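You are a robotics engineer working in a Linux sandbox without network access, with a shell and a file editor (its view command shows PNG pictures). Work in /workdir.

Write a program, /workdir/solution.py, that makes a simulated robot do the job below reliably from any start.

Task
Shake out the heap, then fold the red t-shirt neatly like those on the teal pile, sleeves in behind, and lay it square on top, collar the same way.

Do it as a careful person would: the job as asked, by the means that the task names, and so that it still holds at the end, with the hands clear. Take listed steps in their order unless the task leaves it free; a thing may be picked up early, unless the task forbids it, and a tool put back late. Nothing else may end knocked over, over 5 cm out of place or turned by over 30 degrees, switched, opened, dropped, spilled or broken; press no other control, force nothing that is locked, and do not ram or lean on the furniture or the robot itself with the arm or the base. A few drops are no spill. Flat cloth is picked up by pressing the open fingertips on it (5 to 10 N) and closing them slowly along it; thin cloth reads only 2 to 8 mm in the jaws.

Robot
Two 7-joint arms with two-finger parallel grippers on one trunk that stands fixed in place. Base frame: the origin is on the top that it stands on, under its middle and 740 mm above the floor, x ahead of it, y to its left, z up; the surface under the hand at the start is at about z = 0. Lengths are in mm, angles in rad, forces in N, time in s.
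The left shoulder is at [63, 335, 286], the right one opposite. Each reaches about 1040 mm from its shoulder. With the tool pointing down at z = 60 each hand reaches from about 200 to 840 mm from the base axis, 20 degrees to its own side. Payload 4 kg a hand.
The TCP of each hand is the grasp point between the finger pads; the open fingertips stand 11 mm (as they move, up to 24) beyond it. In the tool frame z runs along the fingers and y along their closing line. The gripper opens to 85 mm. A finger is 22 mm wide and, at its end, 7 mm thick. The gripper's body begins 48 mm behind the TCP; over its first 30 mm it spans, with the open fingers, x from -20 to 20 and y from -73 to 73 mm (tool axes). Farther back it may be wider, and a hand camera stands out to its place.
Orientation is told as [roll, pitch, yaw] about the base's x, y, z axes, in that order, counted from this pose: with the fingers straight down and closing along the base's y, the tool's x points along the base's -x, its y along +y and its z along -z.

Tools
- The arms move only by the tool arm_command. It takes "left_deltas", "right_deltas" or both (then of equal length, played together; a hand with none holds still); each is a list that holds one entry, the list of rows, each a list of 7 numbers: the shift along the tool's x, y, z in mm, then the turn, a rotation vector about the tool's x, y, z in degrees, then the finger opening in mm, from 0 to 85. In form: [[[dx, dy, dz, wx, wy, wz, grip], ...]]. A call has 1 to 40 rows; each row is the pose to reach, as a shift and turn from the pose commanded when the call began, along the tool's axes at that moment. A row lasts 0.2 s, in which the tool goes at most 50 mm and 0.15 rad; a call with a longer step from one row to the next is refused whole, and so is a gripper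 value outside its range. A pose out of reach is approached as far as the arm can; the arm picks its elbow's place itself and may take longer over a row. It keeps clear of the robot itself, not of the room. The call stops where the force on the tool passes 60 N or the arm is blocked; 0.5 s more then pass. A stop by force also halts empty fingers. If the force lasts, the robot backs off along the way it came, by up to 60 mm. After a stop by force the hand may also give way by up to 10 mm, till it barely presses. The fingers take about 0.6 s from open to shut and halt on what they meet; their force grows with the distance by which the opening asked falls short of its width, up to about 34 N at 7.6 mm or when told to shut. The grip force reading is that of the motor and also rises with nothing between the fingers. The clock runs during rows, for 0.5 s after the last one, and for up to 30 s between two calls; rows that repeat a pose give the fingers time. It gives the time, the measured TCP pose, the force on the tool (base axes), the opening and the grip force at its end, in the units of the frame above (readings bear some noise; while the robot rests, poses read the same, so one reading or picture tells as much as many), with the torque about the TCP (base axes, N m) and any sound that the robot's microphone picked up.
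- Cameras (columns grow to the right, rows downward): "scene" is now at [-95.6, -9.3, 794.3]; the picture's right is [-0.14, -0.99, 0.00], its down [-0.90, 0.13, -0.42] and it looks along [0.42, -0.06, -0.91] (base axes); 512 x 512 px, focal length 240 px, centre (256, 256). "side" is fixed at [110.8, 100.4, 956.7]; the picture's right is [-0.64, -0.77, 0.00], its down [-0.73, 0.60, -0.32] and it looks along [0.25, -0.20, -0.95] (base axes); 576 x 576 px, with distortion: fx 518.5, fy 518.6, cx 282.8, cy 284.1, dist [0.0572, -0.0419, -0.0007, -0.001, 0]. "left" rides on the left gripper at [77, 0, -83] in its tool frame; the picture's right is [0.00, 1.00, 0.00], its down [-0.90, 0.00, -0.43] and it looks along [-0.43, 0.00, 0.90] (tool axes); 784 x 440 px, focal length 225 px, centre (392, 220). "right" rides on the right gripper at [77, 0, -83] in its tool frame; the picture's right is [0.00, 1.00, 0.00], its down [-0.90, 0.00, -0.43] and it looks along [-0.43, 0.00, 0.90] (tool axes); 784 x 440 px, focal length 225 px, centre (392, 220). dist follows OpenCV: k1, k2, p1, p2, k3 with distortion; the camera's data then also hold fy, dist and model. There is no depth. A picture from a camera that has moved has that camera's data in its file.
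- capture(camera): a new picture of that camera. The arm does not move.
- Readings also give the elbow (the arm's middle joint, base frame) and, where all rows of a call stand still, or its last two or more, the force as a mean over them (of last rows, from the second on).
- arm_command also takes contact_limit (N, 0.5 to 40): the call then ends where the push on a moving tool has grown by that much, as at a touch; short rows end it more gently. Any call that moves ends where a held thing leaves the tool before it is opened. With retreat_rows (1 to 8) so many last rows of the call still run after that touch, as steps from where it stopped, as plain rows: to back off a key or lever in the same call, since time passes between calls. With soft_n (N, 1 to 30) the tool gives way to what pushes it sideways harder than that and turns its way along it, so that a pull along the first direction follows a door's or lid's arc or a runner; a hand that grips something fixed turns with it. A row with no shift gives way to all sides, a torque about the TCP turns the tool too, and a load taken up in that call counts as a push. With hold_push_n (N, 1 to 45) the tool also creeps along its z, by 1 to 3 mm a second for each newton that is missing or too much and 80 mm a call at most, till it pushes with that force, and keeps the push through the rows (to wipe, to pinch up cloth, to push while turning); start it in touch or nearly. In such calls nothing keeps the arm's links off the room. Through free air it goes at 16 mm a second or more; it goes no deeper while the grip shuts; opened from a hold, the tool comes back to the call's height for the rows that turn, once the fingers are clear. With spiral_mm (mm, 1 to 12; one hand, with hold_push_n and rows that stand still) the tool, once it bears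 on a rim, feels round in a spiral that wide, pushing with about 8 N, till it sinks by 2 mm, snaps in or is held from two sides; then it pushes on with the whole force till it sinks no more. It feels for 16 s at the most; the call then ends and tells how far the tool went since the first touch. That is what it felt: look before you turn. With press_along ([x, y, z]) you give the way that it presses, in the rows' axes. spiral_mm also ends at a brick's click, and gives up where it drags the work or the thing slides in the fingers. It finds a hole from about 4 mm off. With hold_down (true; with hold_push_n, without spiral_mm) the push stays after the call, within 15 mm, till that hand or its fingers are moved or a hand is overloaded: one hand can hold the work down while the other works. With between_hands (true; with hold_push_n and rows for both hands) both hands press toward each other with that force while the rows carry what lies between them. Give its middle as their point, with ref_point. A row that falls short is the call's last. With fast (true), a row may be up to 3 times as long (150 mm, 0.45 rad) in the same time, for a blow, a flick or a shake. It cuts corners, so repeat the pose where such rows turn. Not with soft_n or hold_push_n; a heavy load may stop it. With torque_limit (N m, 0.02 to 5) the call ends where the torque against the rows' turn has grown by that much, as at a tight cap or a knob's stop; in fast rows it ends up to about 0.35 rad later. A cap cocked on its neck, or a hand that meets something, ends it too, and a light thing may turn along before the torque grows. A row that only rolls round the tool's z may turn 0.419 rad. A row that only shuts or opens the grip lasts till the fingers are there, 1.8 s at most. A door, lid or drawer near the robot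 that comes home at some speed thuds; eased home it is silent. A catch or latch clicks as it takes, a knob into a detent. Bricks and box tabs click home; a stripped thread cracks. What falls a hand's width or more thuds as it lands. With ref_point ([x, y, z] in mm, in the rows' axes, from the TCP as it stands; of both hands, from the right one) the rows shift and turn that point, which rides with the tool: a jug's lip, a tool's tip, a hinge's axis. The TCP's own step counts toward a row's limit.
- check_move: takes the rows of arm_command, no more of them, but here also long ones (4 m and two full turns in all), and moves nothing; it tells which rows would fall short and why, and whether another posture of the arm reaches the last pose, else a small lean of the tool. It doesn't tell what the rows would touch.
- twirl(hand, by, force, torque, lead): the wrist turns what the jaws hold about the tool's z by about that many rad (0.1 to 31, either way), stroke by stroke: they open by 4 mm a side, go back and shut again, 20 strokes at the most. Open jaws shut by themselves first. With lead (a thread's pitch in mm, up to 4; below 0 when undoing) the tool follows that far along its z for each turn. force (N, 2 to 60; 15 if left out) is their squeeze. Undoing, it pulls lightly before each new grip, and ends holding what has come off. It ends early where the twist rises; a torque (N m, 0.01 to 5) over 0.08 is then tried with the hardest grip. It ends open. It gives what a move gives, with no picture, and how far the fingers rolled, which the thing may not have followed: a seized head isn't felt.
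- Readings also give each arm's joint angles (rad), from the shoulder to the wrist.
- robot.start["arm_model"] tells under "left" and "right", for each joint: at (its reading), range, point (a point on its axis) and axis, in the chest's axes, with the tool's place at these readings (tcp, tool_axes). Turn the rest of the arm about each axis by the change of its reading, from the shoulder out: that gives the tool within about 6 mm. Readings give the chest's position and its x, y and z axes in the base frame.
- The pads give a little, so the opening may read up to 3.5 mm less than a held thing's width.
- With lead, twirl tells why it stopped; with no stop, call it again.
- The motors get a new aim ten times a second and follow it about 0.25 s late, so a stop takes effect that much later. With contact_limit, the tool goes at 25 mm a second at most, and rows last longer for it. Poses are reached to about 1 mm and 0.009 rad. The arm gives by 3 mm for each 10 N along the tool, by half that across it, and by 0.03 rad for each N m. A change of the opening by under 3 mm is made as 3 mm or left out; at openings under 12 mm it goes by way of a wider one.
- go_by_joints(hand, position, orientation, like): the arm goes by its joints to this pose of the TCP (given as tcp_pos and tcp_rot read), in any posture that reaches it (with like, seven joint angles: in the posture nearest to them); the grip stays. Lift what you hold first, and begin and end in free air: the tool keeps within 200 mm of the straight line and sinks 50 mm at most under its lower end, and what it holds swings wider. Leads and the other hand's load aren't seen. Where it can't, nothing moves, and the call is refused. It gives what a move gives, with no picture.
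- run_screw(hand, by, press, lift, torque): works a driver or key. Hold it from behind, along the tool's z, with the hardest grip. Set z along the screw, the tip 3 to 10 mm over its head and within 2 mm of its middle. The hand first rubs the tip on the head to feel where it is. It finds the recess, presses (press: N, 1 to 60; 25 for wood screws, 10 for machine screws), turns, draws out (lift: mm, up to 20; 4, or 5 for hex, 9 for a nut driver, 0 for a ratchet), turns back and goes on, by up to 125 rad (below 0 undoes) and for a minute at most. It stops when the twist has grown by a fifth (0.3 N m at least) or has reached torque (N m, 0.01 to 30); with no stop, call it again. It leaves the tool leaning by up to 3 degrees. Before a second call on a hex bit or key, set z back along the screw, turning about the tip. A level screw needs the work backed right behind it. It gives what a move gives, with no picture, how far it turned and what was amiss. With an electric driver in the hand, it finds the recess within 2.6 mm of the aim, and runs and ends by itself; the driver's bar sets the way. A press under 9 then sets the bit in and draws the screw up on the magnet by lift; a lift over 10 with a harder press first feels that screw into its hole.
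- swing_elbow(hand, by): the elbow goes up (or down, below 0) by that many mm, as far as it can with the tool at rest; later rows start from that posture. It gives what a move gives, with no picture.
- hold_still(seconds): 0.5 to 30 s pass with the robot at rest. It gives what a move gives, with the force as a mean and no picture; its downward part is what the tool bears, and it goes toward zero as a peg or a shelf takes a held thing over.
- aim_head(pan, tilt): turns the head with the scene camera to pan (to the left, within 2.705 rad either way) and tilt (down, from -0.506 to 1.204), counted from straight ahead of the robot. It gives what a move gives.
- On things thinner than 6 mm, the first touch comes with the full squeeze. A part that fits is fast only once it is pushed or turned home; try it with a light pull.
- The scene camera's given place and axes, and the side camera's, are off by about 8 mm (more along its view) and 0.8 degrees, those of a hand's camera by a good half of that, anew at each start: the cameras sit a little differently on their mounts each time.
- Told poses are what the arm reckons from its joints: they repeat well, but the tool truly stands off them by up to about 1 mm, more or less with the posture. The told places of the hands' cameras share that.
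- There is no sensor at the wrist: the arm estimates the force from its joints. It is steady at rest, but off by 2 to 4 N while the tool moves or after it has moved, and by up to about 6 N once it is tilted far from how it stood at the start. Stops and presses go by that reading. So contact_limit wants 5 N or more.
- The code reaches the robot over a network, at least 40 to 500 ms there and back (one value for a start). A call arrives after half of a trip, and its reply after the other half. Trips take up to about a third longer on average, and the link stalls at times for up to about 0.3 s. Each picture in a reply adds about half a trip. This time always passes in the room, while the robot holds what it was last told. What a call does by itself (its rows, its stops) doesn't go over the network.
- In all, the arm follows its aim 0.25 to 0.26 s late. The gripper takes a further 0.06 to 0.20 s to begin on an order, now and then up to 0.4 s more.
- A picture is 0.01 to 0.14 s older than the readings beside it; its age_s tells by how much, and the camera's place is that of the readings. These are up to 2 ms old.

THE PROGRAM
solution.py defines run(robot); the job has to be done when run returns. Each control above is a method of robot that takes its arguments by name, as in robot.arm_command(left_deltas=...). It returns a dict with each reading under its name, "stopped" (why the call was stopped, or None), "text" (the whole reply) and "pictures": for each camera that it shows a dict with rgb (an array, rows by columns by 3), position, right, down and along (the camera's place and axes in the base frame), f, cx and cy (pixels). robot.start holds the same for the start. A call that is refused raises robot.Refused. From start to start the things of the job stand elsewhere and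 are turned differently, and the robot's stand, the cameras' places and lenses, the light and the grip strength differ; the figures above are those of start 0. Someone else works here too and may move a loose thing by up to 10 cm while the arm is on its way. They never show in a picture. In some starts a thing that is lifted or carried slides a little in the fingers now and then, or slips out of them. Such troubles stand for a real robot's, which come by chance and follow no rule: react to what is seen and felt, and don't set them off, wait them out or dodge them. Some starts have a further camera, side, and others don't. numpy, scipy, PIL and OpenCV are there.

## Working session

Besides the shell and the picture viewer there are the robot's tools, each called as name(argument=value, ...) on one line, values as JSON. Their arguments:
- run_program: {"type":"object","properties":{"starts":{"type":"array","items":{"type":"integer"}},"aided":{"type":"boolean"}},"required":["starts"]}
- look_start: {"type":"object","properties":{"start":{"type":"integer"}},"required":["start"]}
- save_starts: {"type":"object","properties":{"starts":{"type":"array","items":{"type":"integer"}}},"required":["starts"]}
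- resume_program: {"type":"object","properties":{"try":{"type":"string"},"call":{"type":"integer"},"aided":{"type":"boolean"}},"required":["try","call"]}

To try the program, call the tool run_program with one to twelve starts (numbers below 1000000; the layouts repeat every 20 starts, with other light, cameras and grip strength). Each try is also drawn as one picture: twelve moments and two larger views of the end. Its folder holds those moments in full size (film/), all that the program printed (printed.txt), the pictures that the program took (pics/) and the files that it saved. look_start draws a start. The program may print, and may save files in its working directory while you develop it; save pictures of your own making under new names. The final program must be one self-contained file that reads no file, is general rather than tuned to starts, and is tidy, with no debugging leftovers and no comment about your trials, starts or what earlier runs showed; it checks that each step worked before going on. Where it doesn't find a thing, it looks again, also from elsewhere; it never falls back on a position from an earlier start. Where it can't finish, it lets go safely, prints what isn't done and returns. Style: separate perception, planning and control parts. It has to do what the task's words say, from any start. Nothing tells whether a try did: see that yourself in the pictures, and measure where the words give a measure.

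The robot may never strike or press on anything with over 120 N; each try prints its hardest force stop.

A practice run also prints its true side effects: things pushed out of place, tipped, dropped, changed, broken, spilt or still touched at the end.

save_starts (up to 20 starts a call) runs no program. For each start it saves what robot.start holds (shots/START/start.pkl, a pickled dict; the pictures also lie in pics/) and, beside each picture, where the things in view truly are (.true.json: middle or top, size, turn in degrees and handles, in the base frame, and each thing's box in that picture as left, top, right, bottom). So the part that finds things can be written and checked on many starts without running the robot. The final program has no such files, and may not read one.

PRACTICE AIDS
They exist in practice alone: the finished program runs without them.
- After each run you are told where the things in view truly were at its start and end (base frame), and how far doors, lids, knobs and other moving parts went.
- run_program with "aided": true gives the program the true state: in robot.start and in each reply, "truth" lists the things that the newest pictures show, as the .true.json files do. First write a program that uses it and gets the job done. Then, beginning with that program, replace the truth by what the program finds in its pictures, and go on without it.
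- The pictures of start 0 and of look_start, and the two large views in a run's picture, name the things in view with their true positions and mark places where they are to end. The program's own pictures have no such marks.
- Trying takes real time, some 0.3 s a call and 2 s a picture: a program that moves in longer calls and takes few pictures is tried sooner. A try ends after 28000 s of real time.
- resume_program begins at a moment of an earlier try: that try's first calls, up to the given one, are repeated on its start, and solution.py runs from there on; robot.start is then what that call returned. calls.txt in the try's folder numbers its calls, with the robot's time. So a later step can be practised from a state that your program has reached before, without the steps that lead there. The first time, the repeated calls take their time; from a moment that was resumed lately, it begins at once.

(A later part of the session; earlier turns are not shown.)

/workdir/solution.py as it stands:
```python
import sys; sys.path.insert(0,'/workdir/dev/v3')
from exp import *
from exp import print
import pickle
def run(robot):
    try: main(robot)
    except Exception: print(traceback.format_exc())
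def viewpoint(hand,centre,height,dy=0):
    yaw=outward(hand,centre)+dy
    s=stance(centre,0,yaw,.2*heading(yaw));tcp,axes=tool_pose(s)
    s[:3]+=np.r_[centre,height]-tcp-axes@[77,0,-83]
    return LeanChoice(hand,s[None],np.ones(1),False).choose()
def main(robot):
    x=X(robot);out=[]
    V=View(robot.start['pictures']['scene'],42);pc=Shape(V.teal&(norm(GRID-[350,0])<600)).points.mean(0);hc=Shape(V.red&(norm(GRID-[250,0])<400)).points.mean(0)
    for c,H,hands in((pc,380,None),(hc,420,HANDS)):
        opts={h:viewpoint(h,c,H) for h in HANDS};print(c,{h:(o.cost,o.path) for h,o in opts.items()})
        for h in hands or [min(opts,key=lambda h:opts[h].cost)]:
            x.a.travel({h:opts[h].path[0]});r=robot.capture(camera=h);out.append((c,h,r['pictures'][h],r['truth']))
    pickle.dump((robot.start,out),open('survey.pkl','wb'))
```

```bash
        grips = np.array([upper + along * 24 + across(along) * 10, (corner, sheet.bottom(side * (corner - 11)) - 18)])
        folds = FOLDED_WIDTH + FOLD_LOSS - np.array([sheet.side(-side, 100, 160), sheet.side(-side, -80, -25)])
        goals = np.c_[2 * folds - grips[:, 0] + [22, 8], grips[:, 1]]
        tracks = turn_over(place(sheet.frame, grips * [side, 1]), place(sheet.frame, goals * [side, 1]),
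                           [angle + side * .5, angle], [20, 12], .75, .6)
        return [Gesture('second side', tracks, sheet.centre, angle, opening=28.)]

    def cross_folds(self, sheet):
        """Turns the collar half over onto the hem half."""
        offsets = SIDES * (sheet.width(45, 80) / 2 - 21)
        grips = np.array([(a, sheet.top(a) + 19) for a in offsets + sheet.middle(45, 80)])
        goals = np.c_[grips[:, 0] - sheet.middle(45, 110) + sheet.middle(-90, -25), 2 * FOLDED_LENGTH + 2 - grips[:, 1]]
        tracks = turn_over(place(sheet.frame, grips), place(sheet.frame, goals), [sheet.angle + PI / 2] * 2, [28, 28], .8, .5)
        return [Gesture('cross fold', tracks, place(sheet.frame, (0, sheet.length * .76)), sheet.angle + PI, 40., 8.)]

    def slides(self, sheet):
        """Draws the bundle by one long edge over the table and up onto the pile."""
        for side in SIDES:
            points = np.array([(side * (sheet.edge(side, level - 12, level + 12).max() - 10), level) for level in (66, sheet.length - 28)])
            grips, middle = place(sheet.frame, points), points.mean(0)
            start = shifted(sheet.frame, middle, side * PI / 2)
            route = slide_route(start, shifted(self.pile.frame, middle - [side * 7, sheet.length / 2], side * PI / 2))
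            remaining = np.r_[0, np.cumsum(norm(np.diff(route[::-1, :2], axis=0)))]
            marks = np.unique(np.r_[remaining, SLIDE_PROFILE[SLIDE_PROFILE[:, 0] < min(remaining[-1] - 10, 200), 0]])[::-1]
            frames = np.stack([np.interp(marks, remaining, column) for column in route[::-1].T], 1)
            heights = np.interp(marks, *SLIDE_PROFILE.T)
            heights[0] = self.ground(start[:2]) + 42
            tracks = np.array([[stance(place(frame, grip), z, frame[2] - side * PI / 2, -.1 * heading(frame[2]) * (z > 0))
                                for frame, z in zip([start, *frames], [0, *heights])] for grip in local(start, grips)])
            swept = place(frames[marks > 240, None], rectangle(sheet.length / 2, -160, -20)).reshape(-1, 2)
            cost = (self.crowding(swept, 5) if len(swept) else 0) + 4 * np.abs(np.diff(frames[:, 2])).sum() ** 2
            yield Gesture('stack', tracks, self.pile.frame[:2], self.pile.frame[2], 45., 14., cost=cost)

    def fold_second_side(self, sheet):
        return self.cheapest(self.second_side_folds(sheet))

    def fold_across(self, sheet):
        return self.cheapest(self.cross_folds(sheet))

    def stack(self, sheet):
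        return self.cheapest(self.slides(sheet))


E
cat > e_control.py <<'E'
# ======================================================================================================================
# Control
# ======================================================================================================================

DOWN = np.diag([-1., 1., -1.])
UP = np.array([0, 0, 1., 0, 0, 0])
PINCH_FORCE, LEAST_THICKNESS = 7., .6


class Arms:
    """Moves the arms, and raises Trouble where a move or a pinch fails."""

    def __init__(self, robot):
        self.robot, self.state = robot, robot.start
        self.chains = {hand: Chain(hand, robot.start) for hand in HANDS}
        self.opening = {hand: min(85., self.state[hand + '_grip_width']) for hand in HANDS}
        self.at = {hand: self.measured_stance(hand) for hand in HANDS}

    def measured(self, hand):
        turn = Rotation.from_euler('xyz', self.state[hand + '_tcp_rot']).as_matrix()
        return np.array(self.state[hand + '_tcp_pos'], float), turn @ DOWN

    def measured_stance(self, hand):
        tcp, axes = self.measured(hand)
        fingers = axes[:, 2]
        lean = unit(fingers[:2]) * np.arccos(np.clip(-fingers[2], -1, 1))
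        yaw = azimuth(Rotation.from_rotvec([-lean[1], lean[0], 0]).apply(axes[:, 0]))
        tip = tcp + TIP * fingers
        return np.r_[tip, outward(hand, tip) + wrap(yaw - outward(hand, tip)), lean]

    def halt(self, hands):
        self.at.update({hand: self.measured_stance(hand) for hand in hands})
        raise Trouble(self.state['stopped'] or 'a hand fell short of its aim')

    def go_by_joints(self, hand, goal, angles):
        tcp, axes = tool_pose(goal)
        self.state = self.robot.go_by_joints(hand=hand, position=tcp.tolist(), like=angles.tolist(),
                                             orientation=Rotation.from_matrix(axes @ DOWN).as_euler('xyz').tolist())
        self.at[hand] = goal.copy()
        if self.state['stopped'] or norm(self.measured(hand)[0] - tcp) > 15:
            self.halt([hand])

    def travel(self, goals, postures=None):
        """Takes the named hands to their stances through free air and parks the others."""
        goals = {**PARK, **goals}
        postures = postures or {hand: self.chains[hand].postures(goals[hand], [0.])[0] for hand in HANDS}
        for attempt in range(6):
            now = {hand: np.array(self.state[hand + '_joint angles']) for hand in HANDS}
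            try:
                for move in plan_travel(self.chains, now, {hand: (goals[hand], postures[hand]) for hand in HANDS})[attempt]:
                    self.go_by_joints(*move)
                return
            except self.robot.Refused:
                continue
        raise Trouble('the arms found no clear way')

    def send(self, rows, opening=None, **options):
        """Plays rows of stances, in as many calls as it takes."""
        count = len(next(iter(rows.values())))
        openings = {hand: np.broadcast_to(self.opening[hand] if opening is None else opening, count) for hand in rows}
        for first in range(0, count, 40):
            part, deltas = slice(first, first + 40), {}
            for hand, path in rows.items():
                (tcp, axes), (base, base_axes) = tool_pose(path[part]), tool_pose(self.at[hand])
                turns = np.degrees(Rotation.from_matrix(base_axes.T @ axes).as_rotvec())
                deltas[hand + '_deltas'] = [np.c_[(tcp - base) @ base_axes, turns, openings[hand][part]].tolist()]
            try:
                self.state = self.robot.arm_command(**deltas, **options)
            except self.robot.Refused as refusal:
                raise Trouble(str(refusal))
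            astray = bool(self.state['stopped']) or 'out of reach' in self.state['text']
            for hand, path in rows.items():
                self.at[hand], self.opening[hand] = path[part][-1].copy(), float(openings[hand][part][-1])
                (tcp, axes), (aim, aim_axes) = self.measured(hand), tool_pose(self.at[hand])
                if 'hold_push_n' in options:
                    self.at[hand][:3] += aim_axes[:, 2] * ((tcp - aim) @ aim_axes[:, 2] + 2)
                elif norm(tcp - aim) > 15 or Rotation.from_matrix(axes.T @ aim_axes).magnitude() > .1:
                    astray = True
                elif norm(np.array(self.state[hand + '_wrist_force'])) < 4:
                    self.at[hand][:3] += (tcp - aim) / 2
            if astray:
                self.halt(rows)

    def follow(self, paths, step=45., **options):
        rows = densify({hand: np.vstack([self.at[hand], path]) for hand, path in paths.items()}, step)
        self.send({hand: path[1:] for hand, path in rows.items()}, **options)

    def stay(self, hands, openings, **options):
        self.send({hand: np.array([self.at[hand]] * len(openings)) for hand in hands}, openings, **options)

    def check_hold(self, hands):
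        if any(self.state[hand + '_grip_width'] < LEAST_THICKNESS for hand in hands):
            raise Trouble('the fingers hold no cloth')

    def pinch(self, spots, opening, thickness):
        """Presses the open fingertips on the cloth and closes them along it."""
        self.follow({hand: [spot + thickness * UP] for hand, spot in spots.items()}, 30, opening=opening)
        self.stay(spots, [opening] * 2, hold_push_n=PINCH_FORCE)
        self.stay(spots, [opening, 0], hold_push_n=PINCH_FORCE)
        self.send({hand: self.at[hand] + np.outer([4, 5, 6], UP) for hand in spots})
        self.check_hold(spots)

    def perform(self, plan):
        gesture, (paths, postures, marks, _) = plan.gesture, plan.motion
        pause, last = marks[gesture.shake_at or 0], marks[-2]
        self.travel({hand: path[0] for hand, path in paths.items()}, postures)
        self.pinch({hand: path[1] for hand, path in paths.items()}, gesture.opening, gesture.thickness)
        if gesture.shake_at:
            self.follow({hand: path[2:pause + 1] for hand, path in paths.items()})
            swing = np.r_[unit(sum(path[last, :2] - path[pause, :2] for path in paths.values())), 0, 0, 0, 0]
            self.send({hand: path[pause] + np.outer([60, -10, 60, -10, 60, 0, 0], swing) for hand, path in paths.items()}, fast=True)
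            self.check_hold(paths)
        self.follow({hand: path[pause + 1:last + 1] for hand, path in paths.items()})
        self.send({hand: path[last] + np.outer([0, 0, .3, 1], path[-2] - path[last]) for hand, path in paths.items()},
                  max(32., gesture.opening - 4))
        self.follow({hand: path[-1:] for hand, path in paths.items()})

    def let_go(self, ground):
        """Lowers what the hands hold, opens them and lifts them clear."""
        def lower(hand):
            now = self.at[hand]
            if self.opening[hand] == 0 and self.state[hand + '_grip_width'] > LEAST_THICKNESS and now[2] > ground(now[:2]) + 45:
                return lean_to_reach(hand, stance(now, ground(now[:2]) + 40, now[3])[None])
            return now[None]

        for step in (lambda: self.follow({hand: lower(hand) for hand in HANDS}),
                     lambda: self.stay(HANDS, [40] * 3),
                     lambda: self.follow({hand: [self.at[hand] + max(0, 150 - self.at[hand][2]) * UP] for hand in HANDS})):
            try:
                step()
            except Trouble:
                continue

    def photograph(self, centre, height):
        """A picture from a hand's camera straight above a point."""
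        hand, goal = viewpoint(centre, height)
        self.travel({hand: goal})
        self.stay([hand], [85] * 2)
        return self.robot.capture(camera=hand)['pictures'][hand]


E
cat > f_task.py <<'E'
# ======================================================================================================================
# The job
# ======================================================================================================================

ROUNDS, SHAKES, ATTEMPTS = 4, 14, 3
LOOKOUTS = np.array([(400., 0.), (380., 330.), (380., -330.)])
ALIGNMENT = 20.


class Job:
    def __init__(self, robot):
        self.robot, self.arms = robot, Arms(robot)
        self.table = self.planner = self.shirt = None
        self.undone = 'the shirt and the pile have not been found'

    def look_for(self, thing, centre, height, level):
        """Looks from above, and again from elsewhere, till all of a thing is seen: (its shape, the view)."""
        lookouts, found = list(LOOKOUTS), None
        for attempt in range(6):
            if centre is None and not lookouts:
                break
            centre = lookouts.pop(0) if centre is None else centre
            try:
                view = View(self.arms.photograph(centre, min(height + 50 * attempt, 560)), level, self.table)
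            except Trouble:
                self.arms.let_go(lambda point: PILE_HEIGHT)
                centre = None
                continue
            shape = thing(view)
            if shape:
                found = shape, view
                if attempt > 2 or not shape.cut_off and norm(shape.centre - centre) < 100:
                    break
            centre = shape and shape.centre
        if not found:
            raise Trouble(f'the {thing.__name__} is nowhere to be seen')
        return found

    def look_at_shirt(self, centre, height=510., level=4.):
        self.shirt, view = self.look_for(View.shirt, centre, height, level)
        return view

    def look_at_pile(self, centre):
        shape, view = self.look_for(View.pile, centre, 380., 30.)
        return as_pile(shape), shape.centre

    def survey(self):
        """Finds the table, the pile and the heap."""
        picture = self.robot.start['pictures']['scene']
        scene = View(picture, 0.)
        self.table = find_table(scene)
        if self.table.size.min() < 600:
            self.arms.travel({})
            self.robot.aim_head(pan=0, tilt=1.1)
            picture = self.robot.capture(camera='scene')['pictures']['scene']
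            scene = View(picture, 0.)
            self.table = find_table(scene)
        glimpse = View(picture, 20., self.table)
        heap, teal = glimpse.shirt(), glimpse.pile()
        centre = teal and teal.centre
        for offset in ((0, 0), (60, 0), (0, -60 * np.sign(centre[1] if teal else 1))):
            pile, centre = self.look_at_pile(centre if centre is None else centre + offset)
            if pile:
                break
        else:
            raise Trouble('the collar of the pile cannot be made out')
        self.table = find_table(scene, self.look_at_shirt(heap and heap.centre))
        self.planner = Planner(self.arms.chains, self.table, pile)

    def attempt(self, plan):
        """Carries out a plan, and lets go if it fails."""
        if plan is None:
            raise Trouble('the hands cannot reach the shirt')
        try:
            self.arms.perform(plan)
            return True
        except Trouble:
            self.arms.let_go(self.planner.ground)
            return False

    def shake_out(self):
        self.undone = 'the shirt is not shaken out, folded or laid on the pile'
        history, misses = [], 0
        for _ in range(SHAKES):
            plan = self.planner.open_further(self.shirt, history, misses)
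            done = self.attempt(plan)
            self.look_at_shirt(plan.gesture.centre if done else self.shirt.centre)
            misses = 0 if done else misses + 1
            if done or misses > 2:
                history, misses = history + [plan.gesture], 0
            sheet = as_flat(self.shirt)
            if sheet and plan.gesture.name != 'turn':
                return sheet
        raise Trouble('the shirt does not lie flat')

    def fold(self, sheet, planning, before, after, height=510., level=4.):
        """Makes one fold and checks it; tries again as long as the shirt lies as it did before."""
        for _ in range(ATTEMPTS):
            plan = planning(sheet)
            done = self.attempt(plan)
            self.look_at_shirt(plan.gesture.centre if done else sheet.centre, height, level)
            folded = after(self.shirt, plan.gesture.angle)
            if folded:
                return folded
            sheet = before(self.shirt, sheet.angle)
            if not sheet:
                break
        raise Trouble('a fold did not come out neat')

    def stack(self, bundle):
        self.undone = 'the folded shirt does not lie square on the pile'
        for _ in range(ATTEMPTS):
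            if self.planner.pile.distance(self.shirt.outline).min() > 0:
                self.planner.pile = self.look_at_pile(self.planner.pile.frame[:2])[0] or self.planner.pile
            pile = self.planner.pile
            if self.attempt(self.planner.stack(bundle)):
                self.look_at_shirt(pile.frame[:2], 440., PILE_HEIGHT + 15)
                bundle = as_bundle(self.shirt, pile.frame[2])
                if bundle and misalignment(bundle, pile) < ALIGNMENT:
                    return
            else:
                self.look_at_shirt(bundle.centre, 400., 15.)
                bundle = as_bundle(self.shirt, bundle.angle)
            if not bundle:
                break
        raise Trouble('the shirt did not stay neat and square')

    def fold_and_stack(self):
        sheet = self.shake_out()
        self.undone = 'the shirt is not folded neatly or laid on the pile'
        sheet = self.fold(sheet, self.planner.fold_first_side, as_flat, as_half)
        sheet = self.fold(sheet, self.planner.fold_second_side, as_half, as_strip)
        self.stack(self.fold(sheet, self.planner.fold_across, as_strip, as_bundle, 400., 15.))

    def carry_out(self):
        self.survey()
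        for remaining in reversed(range(ROUNDS)):
            try:
                return self.fold_and_stack()
            except Trouble:
                if not remaining:
                    raise


def run(robot):
    job = Job(robot)
    try:
        job.carry_out()
        print('The red t-shirt lies folded on the pile.')
    except Trouble as trouble:
        job.arms.let_go(lambda point: PILE_HEIGHT)
        print(f'Not done: {job.undone} ({trouble}).')
E
python3 build.py; python3 -c "import built"; wc -l built.py; cat ../v3/mock.py
```

```text
1185 built.py
import sys,os,pickle,glob,json,numpy as np
sys.path[:0]=['/workdir/dev','/workdir']
n=sys.argv[1];os.makedirs(f'/workdir/tmp/m_start{n}',exist_ok=True);os.chdir(f'/workdir/tmp/m_start{n}')
from util import *
from scipy.spatial.transform import Rotation as Rot
R0=np.diag([-1.,1,-1])
def ori(r=0,p=0,y=0): return Rot.from_euler('xyz',[r,p,y]).as_matrix()@R0
def rpy(R): return [float(a) for a in Rot.from_matrix(R@R0).as_euler('xyz')]
class M:
    Refused=Exception
    def __init__(s):
        s.start=pickle.load(open(f'/workdir/shots/{int(n)%20}/start.pkl','rb'));s.st=dict(s.start);s._n=1;s.st['text']='';s.st['stopped']=None
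        s.start['truth']=json.load(open('/workdir/shots/4/pics/000_scene.true.json'))['things'];s.k=0
    def aim_head(s,**k): return s.st
    def go_by_joints(s,hand,position,orientation,like):
        s.st[hand+'_tcp_pos']=position;s.st[hand+'_tcp_rot']=orientation;s.st[hand+'_joint angles']=like;return s.st
    def arm_command(s,**k):
        for h in('left','right'):
            if h+'_deltas' in k:
                r=np.array(k[h+'_deltas'][0]);d=np.diff(np.vstack([np.zeros(7),r]),axis=0);Rr=Rot.from_rotvec(np.radians(np.vstack([np.zeros(3),r[:,3:6]])))
                f=3 if k.get('fast') else 1
                assert np.linalg.norm(d[:,:3],axis=1).max()<=50*f and (Rr[:-1].inv()*Rr[1:]).magnitude().max()<=.15*f,(d,)
                Q=ori(*s.st[h+'_tcp_rot']);s.st[h+'_tcp_pos']=(s.st[h+'_tcp_pos']+Q@r[-1,:3]).tolist();s.st[h+'_tcp_rot']=rpy(Q@Rr[-1].as_matrix())
        return s.st
    def capture(s,camera):
        if camera=='left': camera='right'
        import fit0
        t=[t for t in s.start['truth'] if 'neck' in t][0]
        p=load(sorted(glob.glob(f'/workdir/runs/008_start5/pics/*_{camera}.png'))[1 if camera!='left' else 0]);t['neck']=[451,-151,0]
        if camera!='scene':
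            s.k+=1
            if s.k>3:
                im=np.full((370,470,3),200,np.uint8);cv2.fillPoly(im,[fit0.px(fit0.place((440,-245,np.pi/2),fit0.OUT)).astype(np.int32)],(200,70,60));im[180:190,260:280]=(240,200,40);t['neck']=[440,-220,0]
                p=dict(rgb=im,position=np.array([370,0,1004.]),right=np.array([0,-1.,0]),down=np.array([-1.,0,0]),along=np.array([0,0,-1.]),f=500,cx=235,cy=185)
        return {'pictures':{camera:p,'left':p},'truth':s.start['truth']}
import solution
solution.run(M())
```

```bash
cd /workdir/dev/v4; wc -l *.py; cat build.py; cat a_geometry.py b_perception.py
```

```text
    86 a_geometry.py
   265 b_perception.py
     6 build.py
  1185 built.py
   259 c_arms.py
   282 d_gestures.py
   141 e_control.py
   152 f_task.py
  2376 total
import sys,glob,os
d='/workdir/dev/v4/'
src=''.join(open(f).read() for f in sorted(glob.glob(d+'[a-g]_*.py'))).rstrip('\n')+'\n'
open(d+'built.py','w').write(src)
if len(sys.argv)>1:
    open('/workdir/solution.py','w').write(src+(open(d+'debug.py').read() if sys.argv[1]=='debug' else ''))
"""Shakes out a red t-shirt, folds it and lays it on the pile of teal ones.

The shirt is drawn out, shaken and spread face up. One side is folded behind while it is turned over, then the
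other side, then the collar half over the hem half. The bundle is slid onto the pile by one long edge. Every step
is checked in a picture; a step that failed is repeated, and a fold that is not neat is shaken out again.

Lengths are in mm and angles in rad, in the robot's base frame.
A frame (x, y, angle) has its origin at the collar and points toward the hem; a point in it is (across, along).
A stance (x, y, z, yaw, lean x, lean y) places the fingertips; the jaws close at right angles to the yaw.
"""
import itertools
from collections import namedtuple

import cv2
import numpy as np
from scipy.ndimage import gaussian_filter1d, map_coordinates
from scipy.spatial.transform import Rotation

PI = np.pi
SHIRT_LENGTH, SHIRT_WIDTH, SHIRT_AREA = 435., 315., 147e3
FOLDED_WIDTH, FOLDED_LENGTH, PILE_HEIGHT = 184., 218., 42.
SIDES = np.array([1., -1.])


class Trouble(Exception):
    """A step did not go as planned."""


# ======================================================================================================================
# Geometry
# ======================================================================================================================

def wrap(angle):
    return (angle + PI) % (2 * PI) - PI


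def heading(angle):
    return np.stack([np.cos(angle), np.sin(angle)], -1)


def azimuth(vector):
    return np.arctan2(vector[..., 1], vector[..., 0])


def norm(vector):
    return np.linalg.norm(vector, axis=-1)


def unit(vector):
    return vector / np.maximum(norm(vector), 1e-9)[..., None]


def across(vector):
    return np.stack([-vector[..., 1], vector[..., 0]], -1)


def place(frame, points):
    frame, points = np.asarray(frame, float), np.asarray(points, float)
    along = heading(frame[..., 2])
    return frame[..., :2] + points[..., :1] * across(along) + points[..., 1:] * along


def local(frame, points):
    offset, along = np.asarray(points, float) - frame[:2], heading(frame[2])
    return np.stack([offset @ across(along), offset @ along], -1)


def shifted(frame, point, turn=0.):
    return np.r_[place(frame, point), frame[2] + turn]


def even_steps(line, step):
    covered = np.r_[0, np.cumsum(norm(np.diff(line, axis=0)))]
    marks = np.arange(0, covered[-1], step)
    return np.stack([np.interp(marks, covered, column) for column in line.T], 1)


class Box(namedtuple('Box', 'frame size')):
    """A rectangle with its frame at its middle."""

    def distance(self, points):
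        """How far the points lie outside it; negative within."""
        beyond = np.abs(local(self.frame, points)) - self.size / 2
        return norm(np.maximum(beyond, 0)) + np.minimum(beyond.max(-1), 0)


# ======================================================================================================================
# Perception
# ======================================================================================================================

CELL, FAR, LEFT = 2., 900., 760.
GRID = np.stack(np.meshgrid(np.arange(FAR, -60, -CELL), np.arange(LEFT, -LEFT, -CELL), indexing='ij'), -1)
BEFORE_ROBOT = norm(GRID - [330, 0]) < 300
NECKLINE = np.array([(90, 26), (63, 14), (53, 0), (30, 10), (0, 14), (-30, 10), (-53, 0), (-63, 14), (-90, 26)], float)
EMBLEM_AREA = 3500.


def project(picture, points):
    offset = points - np.asarray(picture['position'])
    scale = picture['f'] / np.maximum(offset @ np.asarray(picture['along']), 1e-3)
    return np.stack([offset @ np.asarray(picture['right']) * scale + picture['cx'],
                     offset @ np.asarray(picture['down']) * scale + picture['cy']], -1)


def sample(image, points):
    return map_coordinates(image, [(FAR - points[..., 0]) / CELL, (LEFT - points[..., 1]) / CELL], order=1, mode='nearest')


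def disc(radius):
    size = 2 * int(round(radius / CELL)) + 1
    return cv2.getStructuringElement(cv2.MORPH_ELLIPSE, (size, size))


class View:
    """A picture laid out on a level plane, its cells sorted by their colour against that of the table."""

    def __init__(self, picture, height, table=None):
        pixels = project(picture, np.dstack([GRID, np.full(GRID.shape[:2], height)])).astype(np.float32) - .5
        rows, columns = picture['rgb'].shape[:2]
        seen = (pixels > 1).all(-1) & (pixels < [columns - 2, rows - 2]).all(-1)
        rgb = cv2.remap(picture['rgb'], np.clip(pixels, -9, 9999), None, cv2.INTER_CUBIC)
        rgb = cv2.GaussianBlur(rgb.astype(np.float32), (0, 0), .7) + 4
        beyond = np.zeros(seen.shape) if table is None else table.distance(GRID)
        pale = rgb[seen & (BEFORE_ROBOT if table is None else beyond < -20) & (rgb.max(-1) < 1.45 * rgb.min(-1))]
        if len(pale) < 500:
            raise Trouble('the table is not in the picture')
        red, green, blue = (rgb / np.median(pale[pale.sum(1) >= np.median(pale.sum(1))], 0)).transpose(2, 0, 1)
        near = seen & (beyond < 30)
        self.yellow = near & (green > 1.6 * blue) & (red > 1.7 * blue) & (green > .6)
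        self.red = near & (red > 1.55 * green) & (red > 1.5 * blue) & (green < 1.3 * blue)
        self.teal = near & (green > 1.35 * red) & (blue > 1.35 * red)
        tint = np.maximum(np.abs(np.log(red / green)), np.abs(np.log(blue / green)))
        self.bare = seen & (tint < .1) & (green > .55)
        self.floor = seen & (tint > .16) & ~(self.red | self.yellow | self.teal)
        self.hidden = ~seen | near & (tint < .2) & (green < .25)

    def shirt(self):
        return find_shape(self.red | self.yellow, self)

    def pile(self):
        return find_shape(self.teal, self)


class Shape:
    """A patch of cloth as it is seen from above."""

    def __init__(self, contour, view):
        self.mask = cv2.drawContours(np.zeros(GRID.shape[:2], np.uint8), [contour], 0, 1, -1)
        self.points = GRID[self.mask > 0]
        self.area, self.centre = len(self.points) * CELL ** 2, self.points.mean(0)
        line = gaussian_filter1d(GRID[contour[:, 0, 1], contour[:, 0, 0]], 1., axis=0, mode='wrap')
        if (across(line) * np.roll(line, -1, 0)).sum() < 0:
            line = line[::-1]
        self.outline = even_steps(np.vstack([line, line[:1]]), CELL)
        self.cut_off = (view.hidden & (cv2.dilate(self.mask, disc(8)) > self.mask)).sum() > 25
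        emblem = GRID[view.yellow & (self.mask > 0)]
        self.emblem_share = len(emblem) * CELL ** 2 / EMBLEM_AREA
        self.emblem = emblem.mean(0) if self.emblem_share > .05 else None

    def ends(self):
        rim = self.outline[::3]
        return rim[list(np.unravel_index(norm(rim[:, None] - rim).argmax(), (len(rim),) * 2))]

    def step_inside(self, tip, inset):
        """A point just inside the outline, and the direction from the outline to it."""
        inward = unit(self.points[norm(self.points - tip) < 40].mean(0) - tip)
        return tip + inward * inset, azimuth(inward)

    def corners(self):
        """The outline's corners, sharp and outlying ones first."""
        kernel = disc(40).astype(np.float32)
        share = sample(cv2.filter2D(self.mask.astype(np.float32), -1, kernel / kernel.sum()), self.outline)
        reach = norm(self.outline - self.centre)
        found = []
        for tip in self.outline[np.argsort(2 * share - reach / reach.max())]:
            if all(norm(tip - other) > 50 for other in found):
                found.append(tip)
        return np.array(found[:7])

    def squared(self, angle):
        """The direction of its straight edges that lies nearest to an angle."""
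        edges = azimuth(np.roll(self.outline, 15, 0) - self.outline)
        angle += np.angle(np.exp(4j * (edges - angle)).sum()) / 4
        for spread in (.3, .2, .2):
            offsets = wrap(4 * (edges - angle)) / 4
            angle += np.average(offsets, weights=(np.abs(offsets) < spread) + 1e-9)
        return angle

    def match(self, line):
        """Lays a line, given in a frame, on the stretch of outline that fits it best: (misfit, frame)."""
        model = even_steps(gaussian_filter1d(even_steps(line, CELL), 1.5, axis=0, mode='nearest'), CELL) @ [1j, 1]
        outline = self.outline @ [1, 1j]
        stretches = outline[(np.arange(len(outline))[:, None] + np.arange(len(model))) % len(outline)]
        middles, centred = stretches.mean(1), model - model.mean()
        turns = np.exp(1j * np.angle(stretches @ np.conj(centred)))
        misfits = np.sqrt((np.abs(stretches - middles[:, None] - turns[:, None] * centred) ** 2).mean(1))
        best = misfits.argmin()
        origin = middles[best] - turns[best] * model.mean()
        return misfits[best], np.array([origin.real, origin.imag, np.angle(turns[best])])

    def collar(self, tolerance=3.6):
        """The frame of the neckline, if the outline shows one."""
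        fits = []
        for wider in np.arange(-8., 10., 2.):
            line = NECKLINE + np.clip(NECKLINE / 53, -1, 1) * [wider, 0]
            misfit, frame = self.match(line)
            fits.append((misfit + .04 * abs(wider), frame))
        misfit, frame = min(fits, key=lambda fit: fit[0])
        return frame if misfit < tolerance else None

    def hem(self, tolerance=9.):
        """A frame at the middle of the hem that points toward the collar, if the outline shows the hem and its corners."""
        fits = [self.match(np.array([(half, 130), (half, 0), (-half, 0), (-half, 130)])) for half in np.arange(135., 170., 3.)]
        misfit, frame = min(fits, key=lambda fit: fit[0])
        return frame if misfit < tolerance else None


def find_shape(mask, view):
    mask = cv2.morphologyEx(cv2.morphologyEx(mask.astype(np.uint8), cv2.MORPH_CLOSE, disc(2)), cv2.MORPH_OPEN, disc(2))
    contour = max(cv2.findContours(mask, cv2.RETR_EXTERNAL, cv2.CHAIN_APPROX_NONE)[0], key=cv2.contourArea, default=None)
    return Shape(contour, view) if contour is not None and cv2.contourArea(contour) * CELL ** 2 > 6000 else None


class Sheet:
    """An outline with a frame, for measuring its edges."""

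    def __init__(self, outline, frame):
        self.frame, self.angle, self.rim = np.array(frame, float), frame[2], local(frame, outline)
        self.length = np.median([self.bottom(a) for a in (-50, -25, 0, 25, 50)])
        self.centre = place(frame, (0, self.length / 2))

    def crossings(self, axis, level):
        off = np.abs(self.rim[:, axis] - level)
        return self.rim[off < off.min() + 2, 1 - axis]

    def top(self, a):
        return self.crossings(0, a).min()

    def bottom(self, a):
        return self.crossings(0, a).max()

    def edge(self, side, first, last):
        """How far one side's edge lies from the middle line, between two levels; levels below 0 count from the bottom."""
        levels = np.linspace(first % self.length, last % self.length, 21)
        return np.array([(side * self.crossings(1, level)).max() for level in levels])

    def side(self, side, first, last):
        return np.median(self.edge(side, first, last))

    def width(self, first, last):
        return self.side(1, first, last) + self.side(-1, first, last)

    def middle(self, first, last):
        return (self.side(1, first, last) - self.side(-1, first, last)) / 2

    def wider_side(self):
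        return np.sign(self.rim[:, 0].max() + self.rim[:, 0].min())

    def overhang(self):
        """The most by which anything sticks out beyond its straight sides and its bottom."""
        sides = [(side * self.rim[:, 0]).max() - self.side(side, 40, -20) for side in SIDES]
        return max(*sides, self.rim[:, 1].max() - self.length)

    def box(self):
        return Box(np.r_[self.centre, self.angle], np.array([self.width(40, -20), self.length]))


def oblong(shape, angle):
    """A shape with straight edges, its frame at the middle of the end from which the angle points away."""
    frame = np.r_[shape.centre, shape.squared(angle)]
    frame = shifted(frame, (0, local(frame, shape.outline)[:, 1].min() - 1))
    return Sheet(shape.outline, shifted(frame, (Sheet(shape.outline, frame).middle(-130, -20), 0)))


def find_table(scene, *close_views):
    """The rectangle that holds the most table top and the least floor; close views count for more."""
    weights = sum((1 if view is scene else 2) * (view.bare - 2. * view.floor)[::3, ::3] for view in (scene, *close_views))
    points, weights = GRID[::3, ::3][weights != 0], np.clip(weights[weights != 0], -2, 1)
    edges, best = np.arange(-1200., 1201., 6.), (-np.inf, None)
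    for angle in np.radians(np.arange(0, 90)):
        frame = np.array([300., 0, angle])
        spots, limits = local(frame, points), np.array([(-200., 200.)] * 2)
        for axis in (0, 1, 0, 1):
            low, high = limits[1 - axis]
            within = (spots[:, 1 - axis] > low) & (spots[:, 1 - axis] < high)
            total = np.r_[0, np.cumsum(np.histogram(spots[within, axis], edges, weights=weights[within])[0] - .5)]
            first, last = total[:200].argmin(), 200 + total[200:].argmax()
            limits[axis] = edges[[first, last]]
        if total[last] - total[first] > best[0]:
            best = total[last] - total[first], Box(shifted(frame, limits.mean(1)), np.ptp(limits, axis=1))
    return best[1]


def as_pile(shape):
    """The box of the top shirt on the pile, pointing away from its collar."""
    collar = shape.collar(4.5)
    if collar is None:
        return None
    box = oblong(shape, collar[2]).box()
    return box if np.abs(box.size - [FOLDED_WIDTH, FOLDED_LENGTH]).max() < 30 else None


def as_flat(shape, angle=None):
    """The shirt spread out face up, if that is how it lies."""
    collar = shape.collar()
    if collar is None or shape.emblem_share < .6 or shape.area < .82 * SHIRT_AREA:
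        return None
    sheet = Sheet(shape.outline, collar)
    for _ in range(3):
        sheet = Sheet(shape.outline, sheet.frame + [0, 0, sheet.middle(-80, -25) / (sheet.length - 50)])
    checks = (abs(sheet.length - SHIRT_LENGTH) < 23, abs(sheet.width(-80, -25) - SHIRT_WIDTH) < 18,
              max(abs(sheet.bottom(a) - sheet.length) for a in (-125, -100, 100, 125)) < 20,
              abs(shape.squared(sheet.angle) - sheet.angle) < .08, abs(local(sheet.frame, shape.emblem)[0]) < 16)
    return sheet if all(checks) else None


def as_half(shape, angle):
    """The shirt face down with one side folded in, if that is how it lies."""
    sheet = oblong(shape, angle)
    checks = (shape.emblem is None, abs(sheet.length - SHIRT_LENGTH) < 32,
              abs(sheet.width(-130, -20) - (SHIRT_WIDTH + FOLDED_WIDTH) / 2) < 20,
              np.ptp(sheet.edge(-sheet.wider_side(), 55, -35)) < 15)
    return sheet if all(checks) else None


def as_strip(shape, angle):
    """The shirt face down with both sides folded in, if that is how it lies."""
    sheet = oblong(shape, angle)
    widths = np.array([sheet.width(*levels) for levels in ((45, 120), (150, -130), (-100, -20))])
    checks = (shape.emblem is None, abs(sheet.length - SHIRT_LENGTH) < 32, sheet.overhang() < 14,
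              np.abs(widths - FOLDED_WIDTH).max() < 22)
    return sheet if all(checks) else None


def as_bundle(shape, angle):
    """The neatly folded shirt with its collar on top, if that is how it lies."""
    sheet = oblong(shape, angle)
    if shape.emblem_share < .6:
        return None
    aside, along = local(sheet.frame, shape.emblem)
    checks = (abs(aside) < 20, along > sheet.length / 2, sheet.overhang() < 13,
              abs(sheet.width(40, -20) - FOLDED_WIDTH) < 20, -12 < sheet.length - FOLDED_LENGTH < 24)
    return sheet if all(checks) else None


def misalignment(bundle, pile):
    """The most by which an edge of the bundle stands off the same edge of the pile."""
    box, corners = bundle.box(), np.array(list(itertools.product((-.5, .5), repeat=2)))
    return np.abs(local(pile.frame, place(box.frame, corners * box.size)) - corners * pile.size).max()
```

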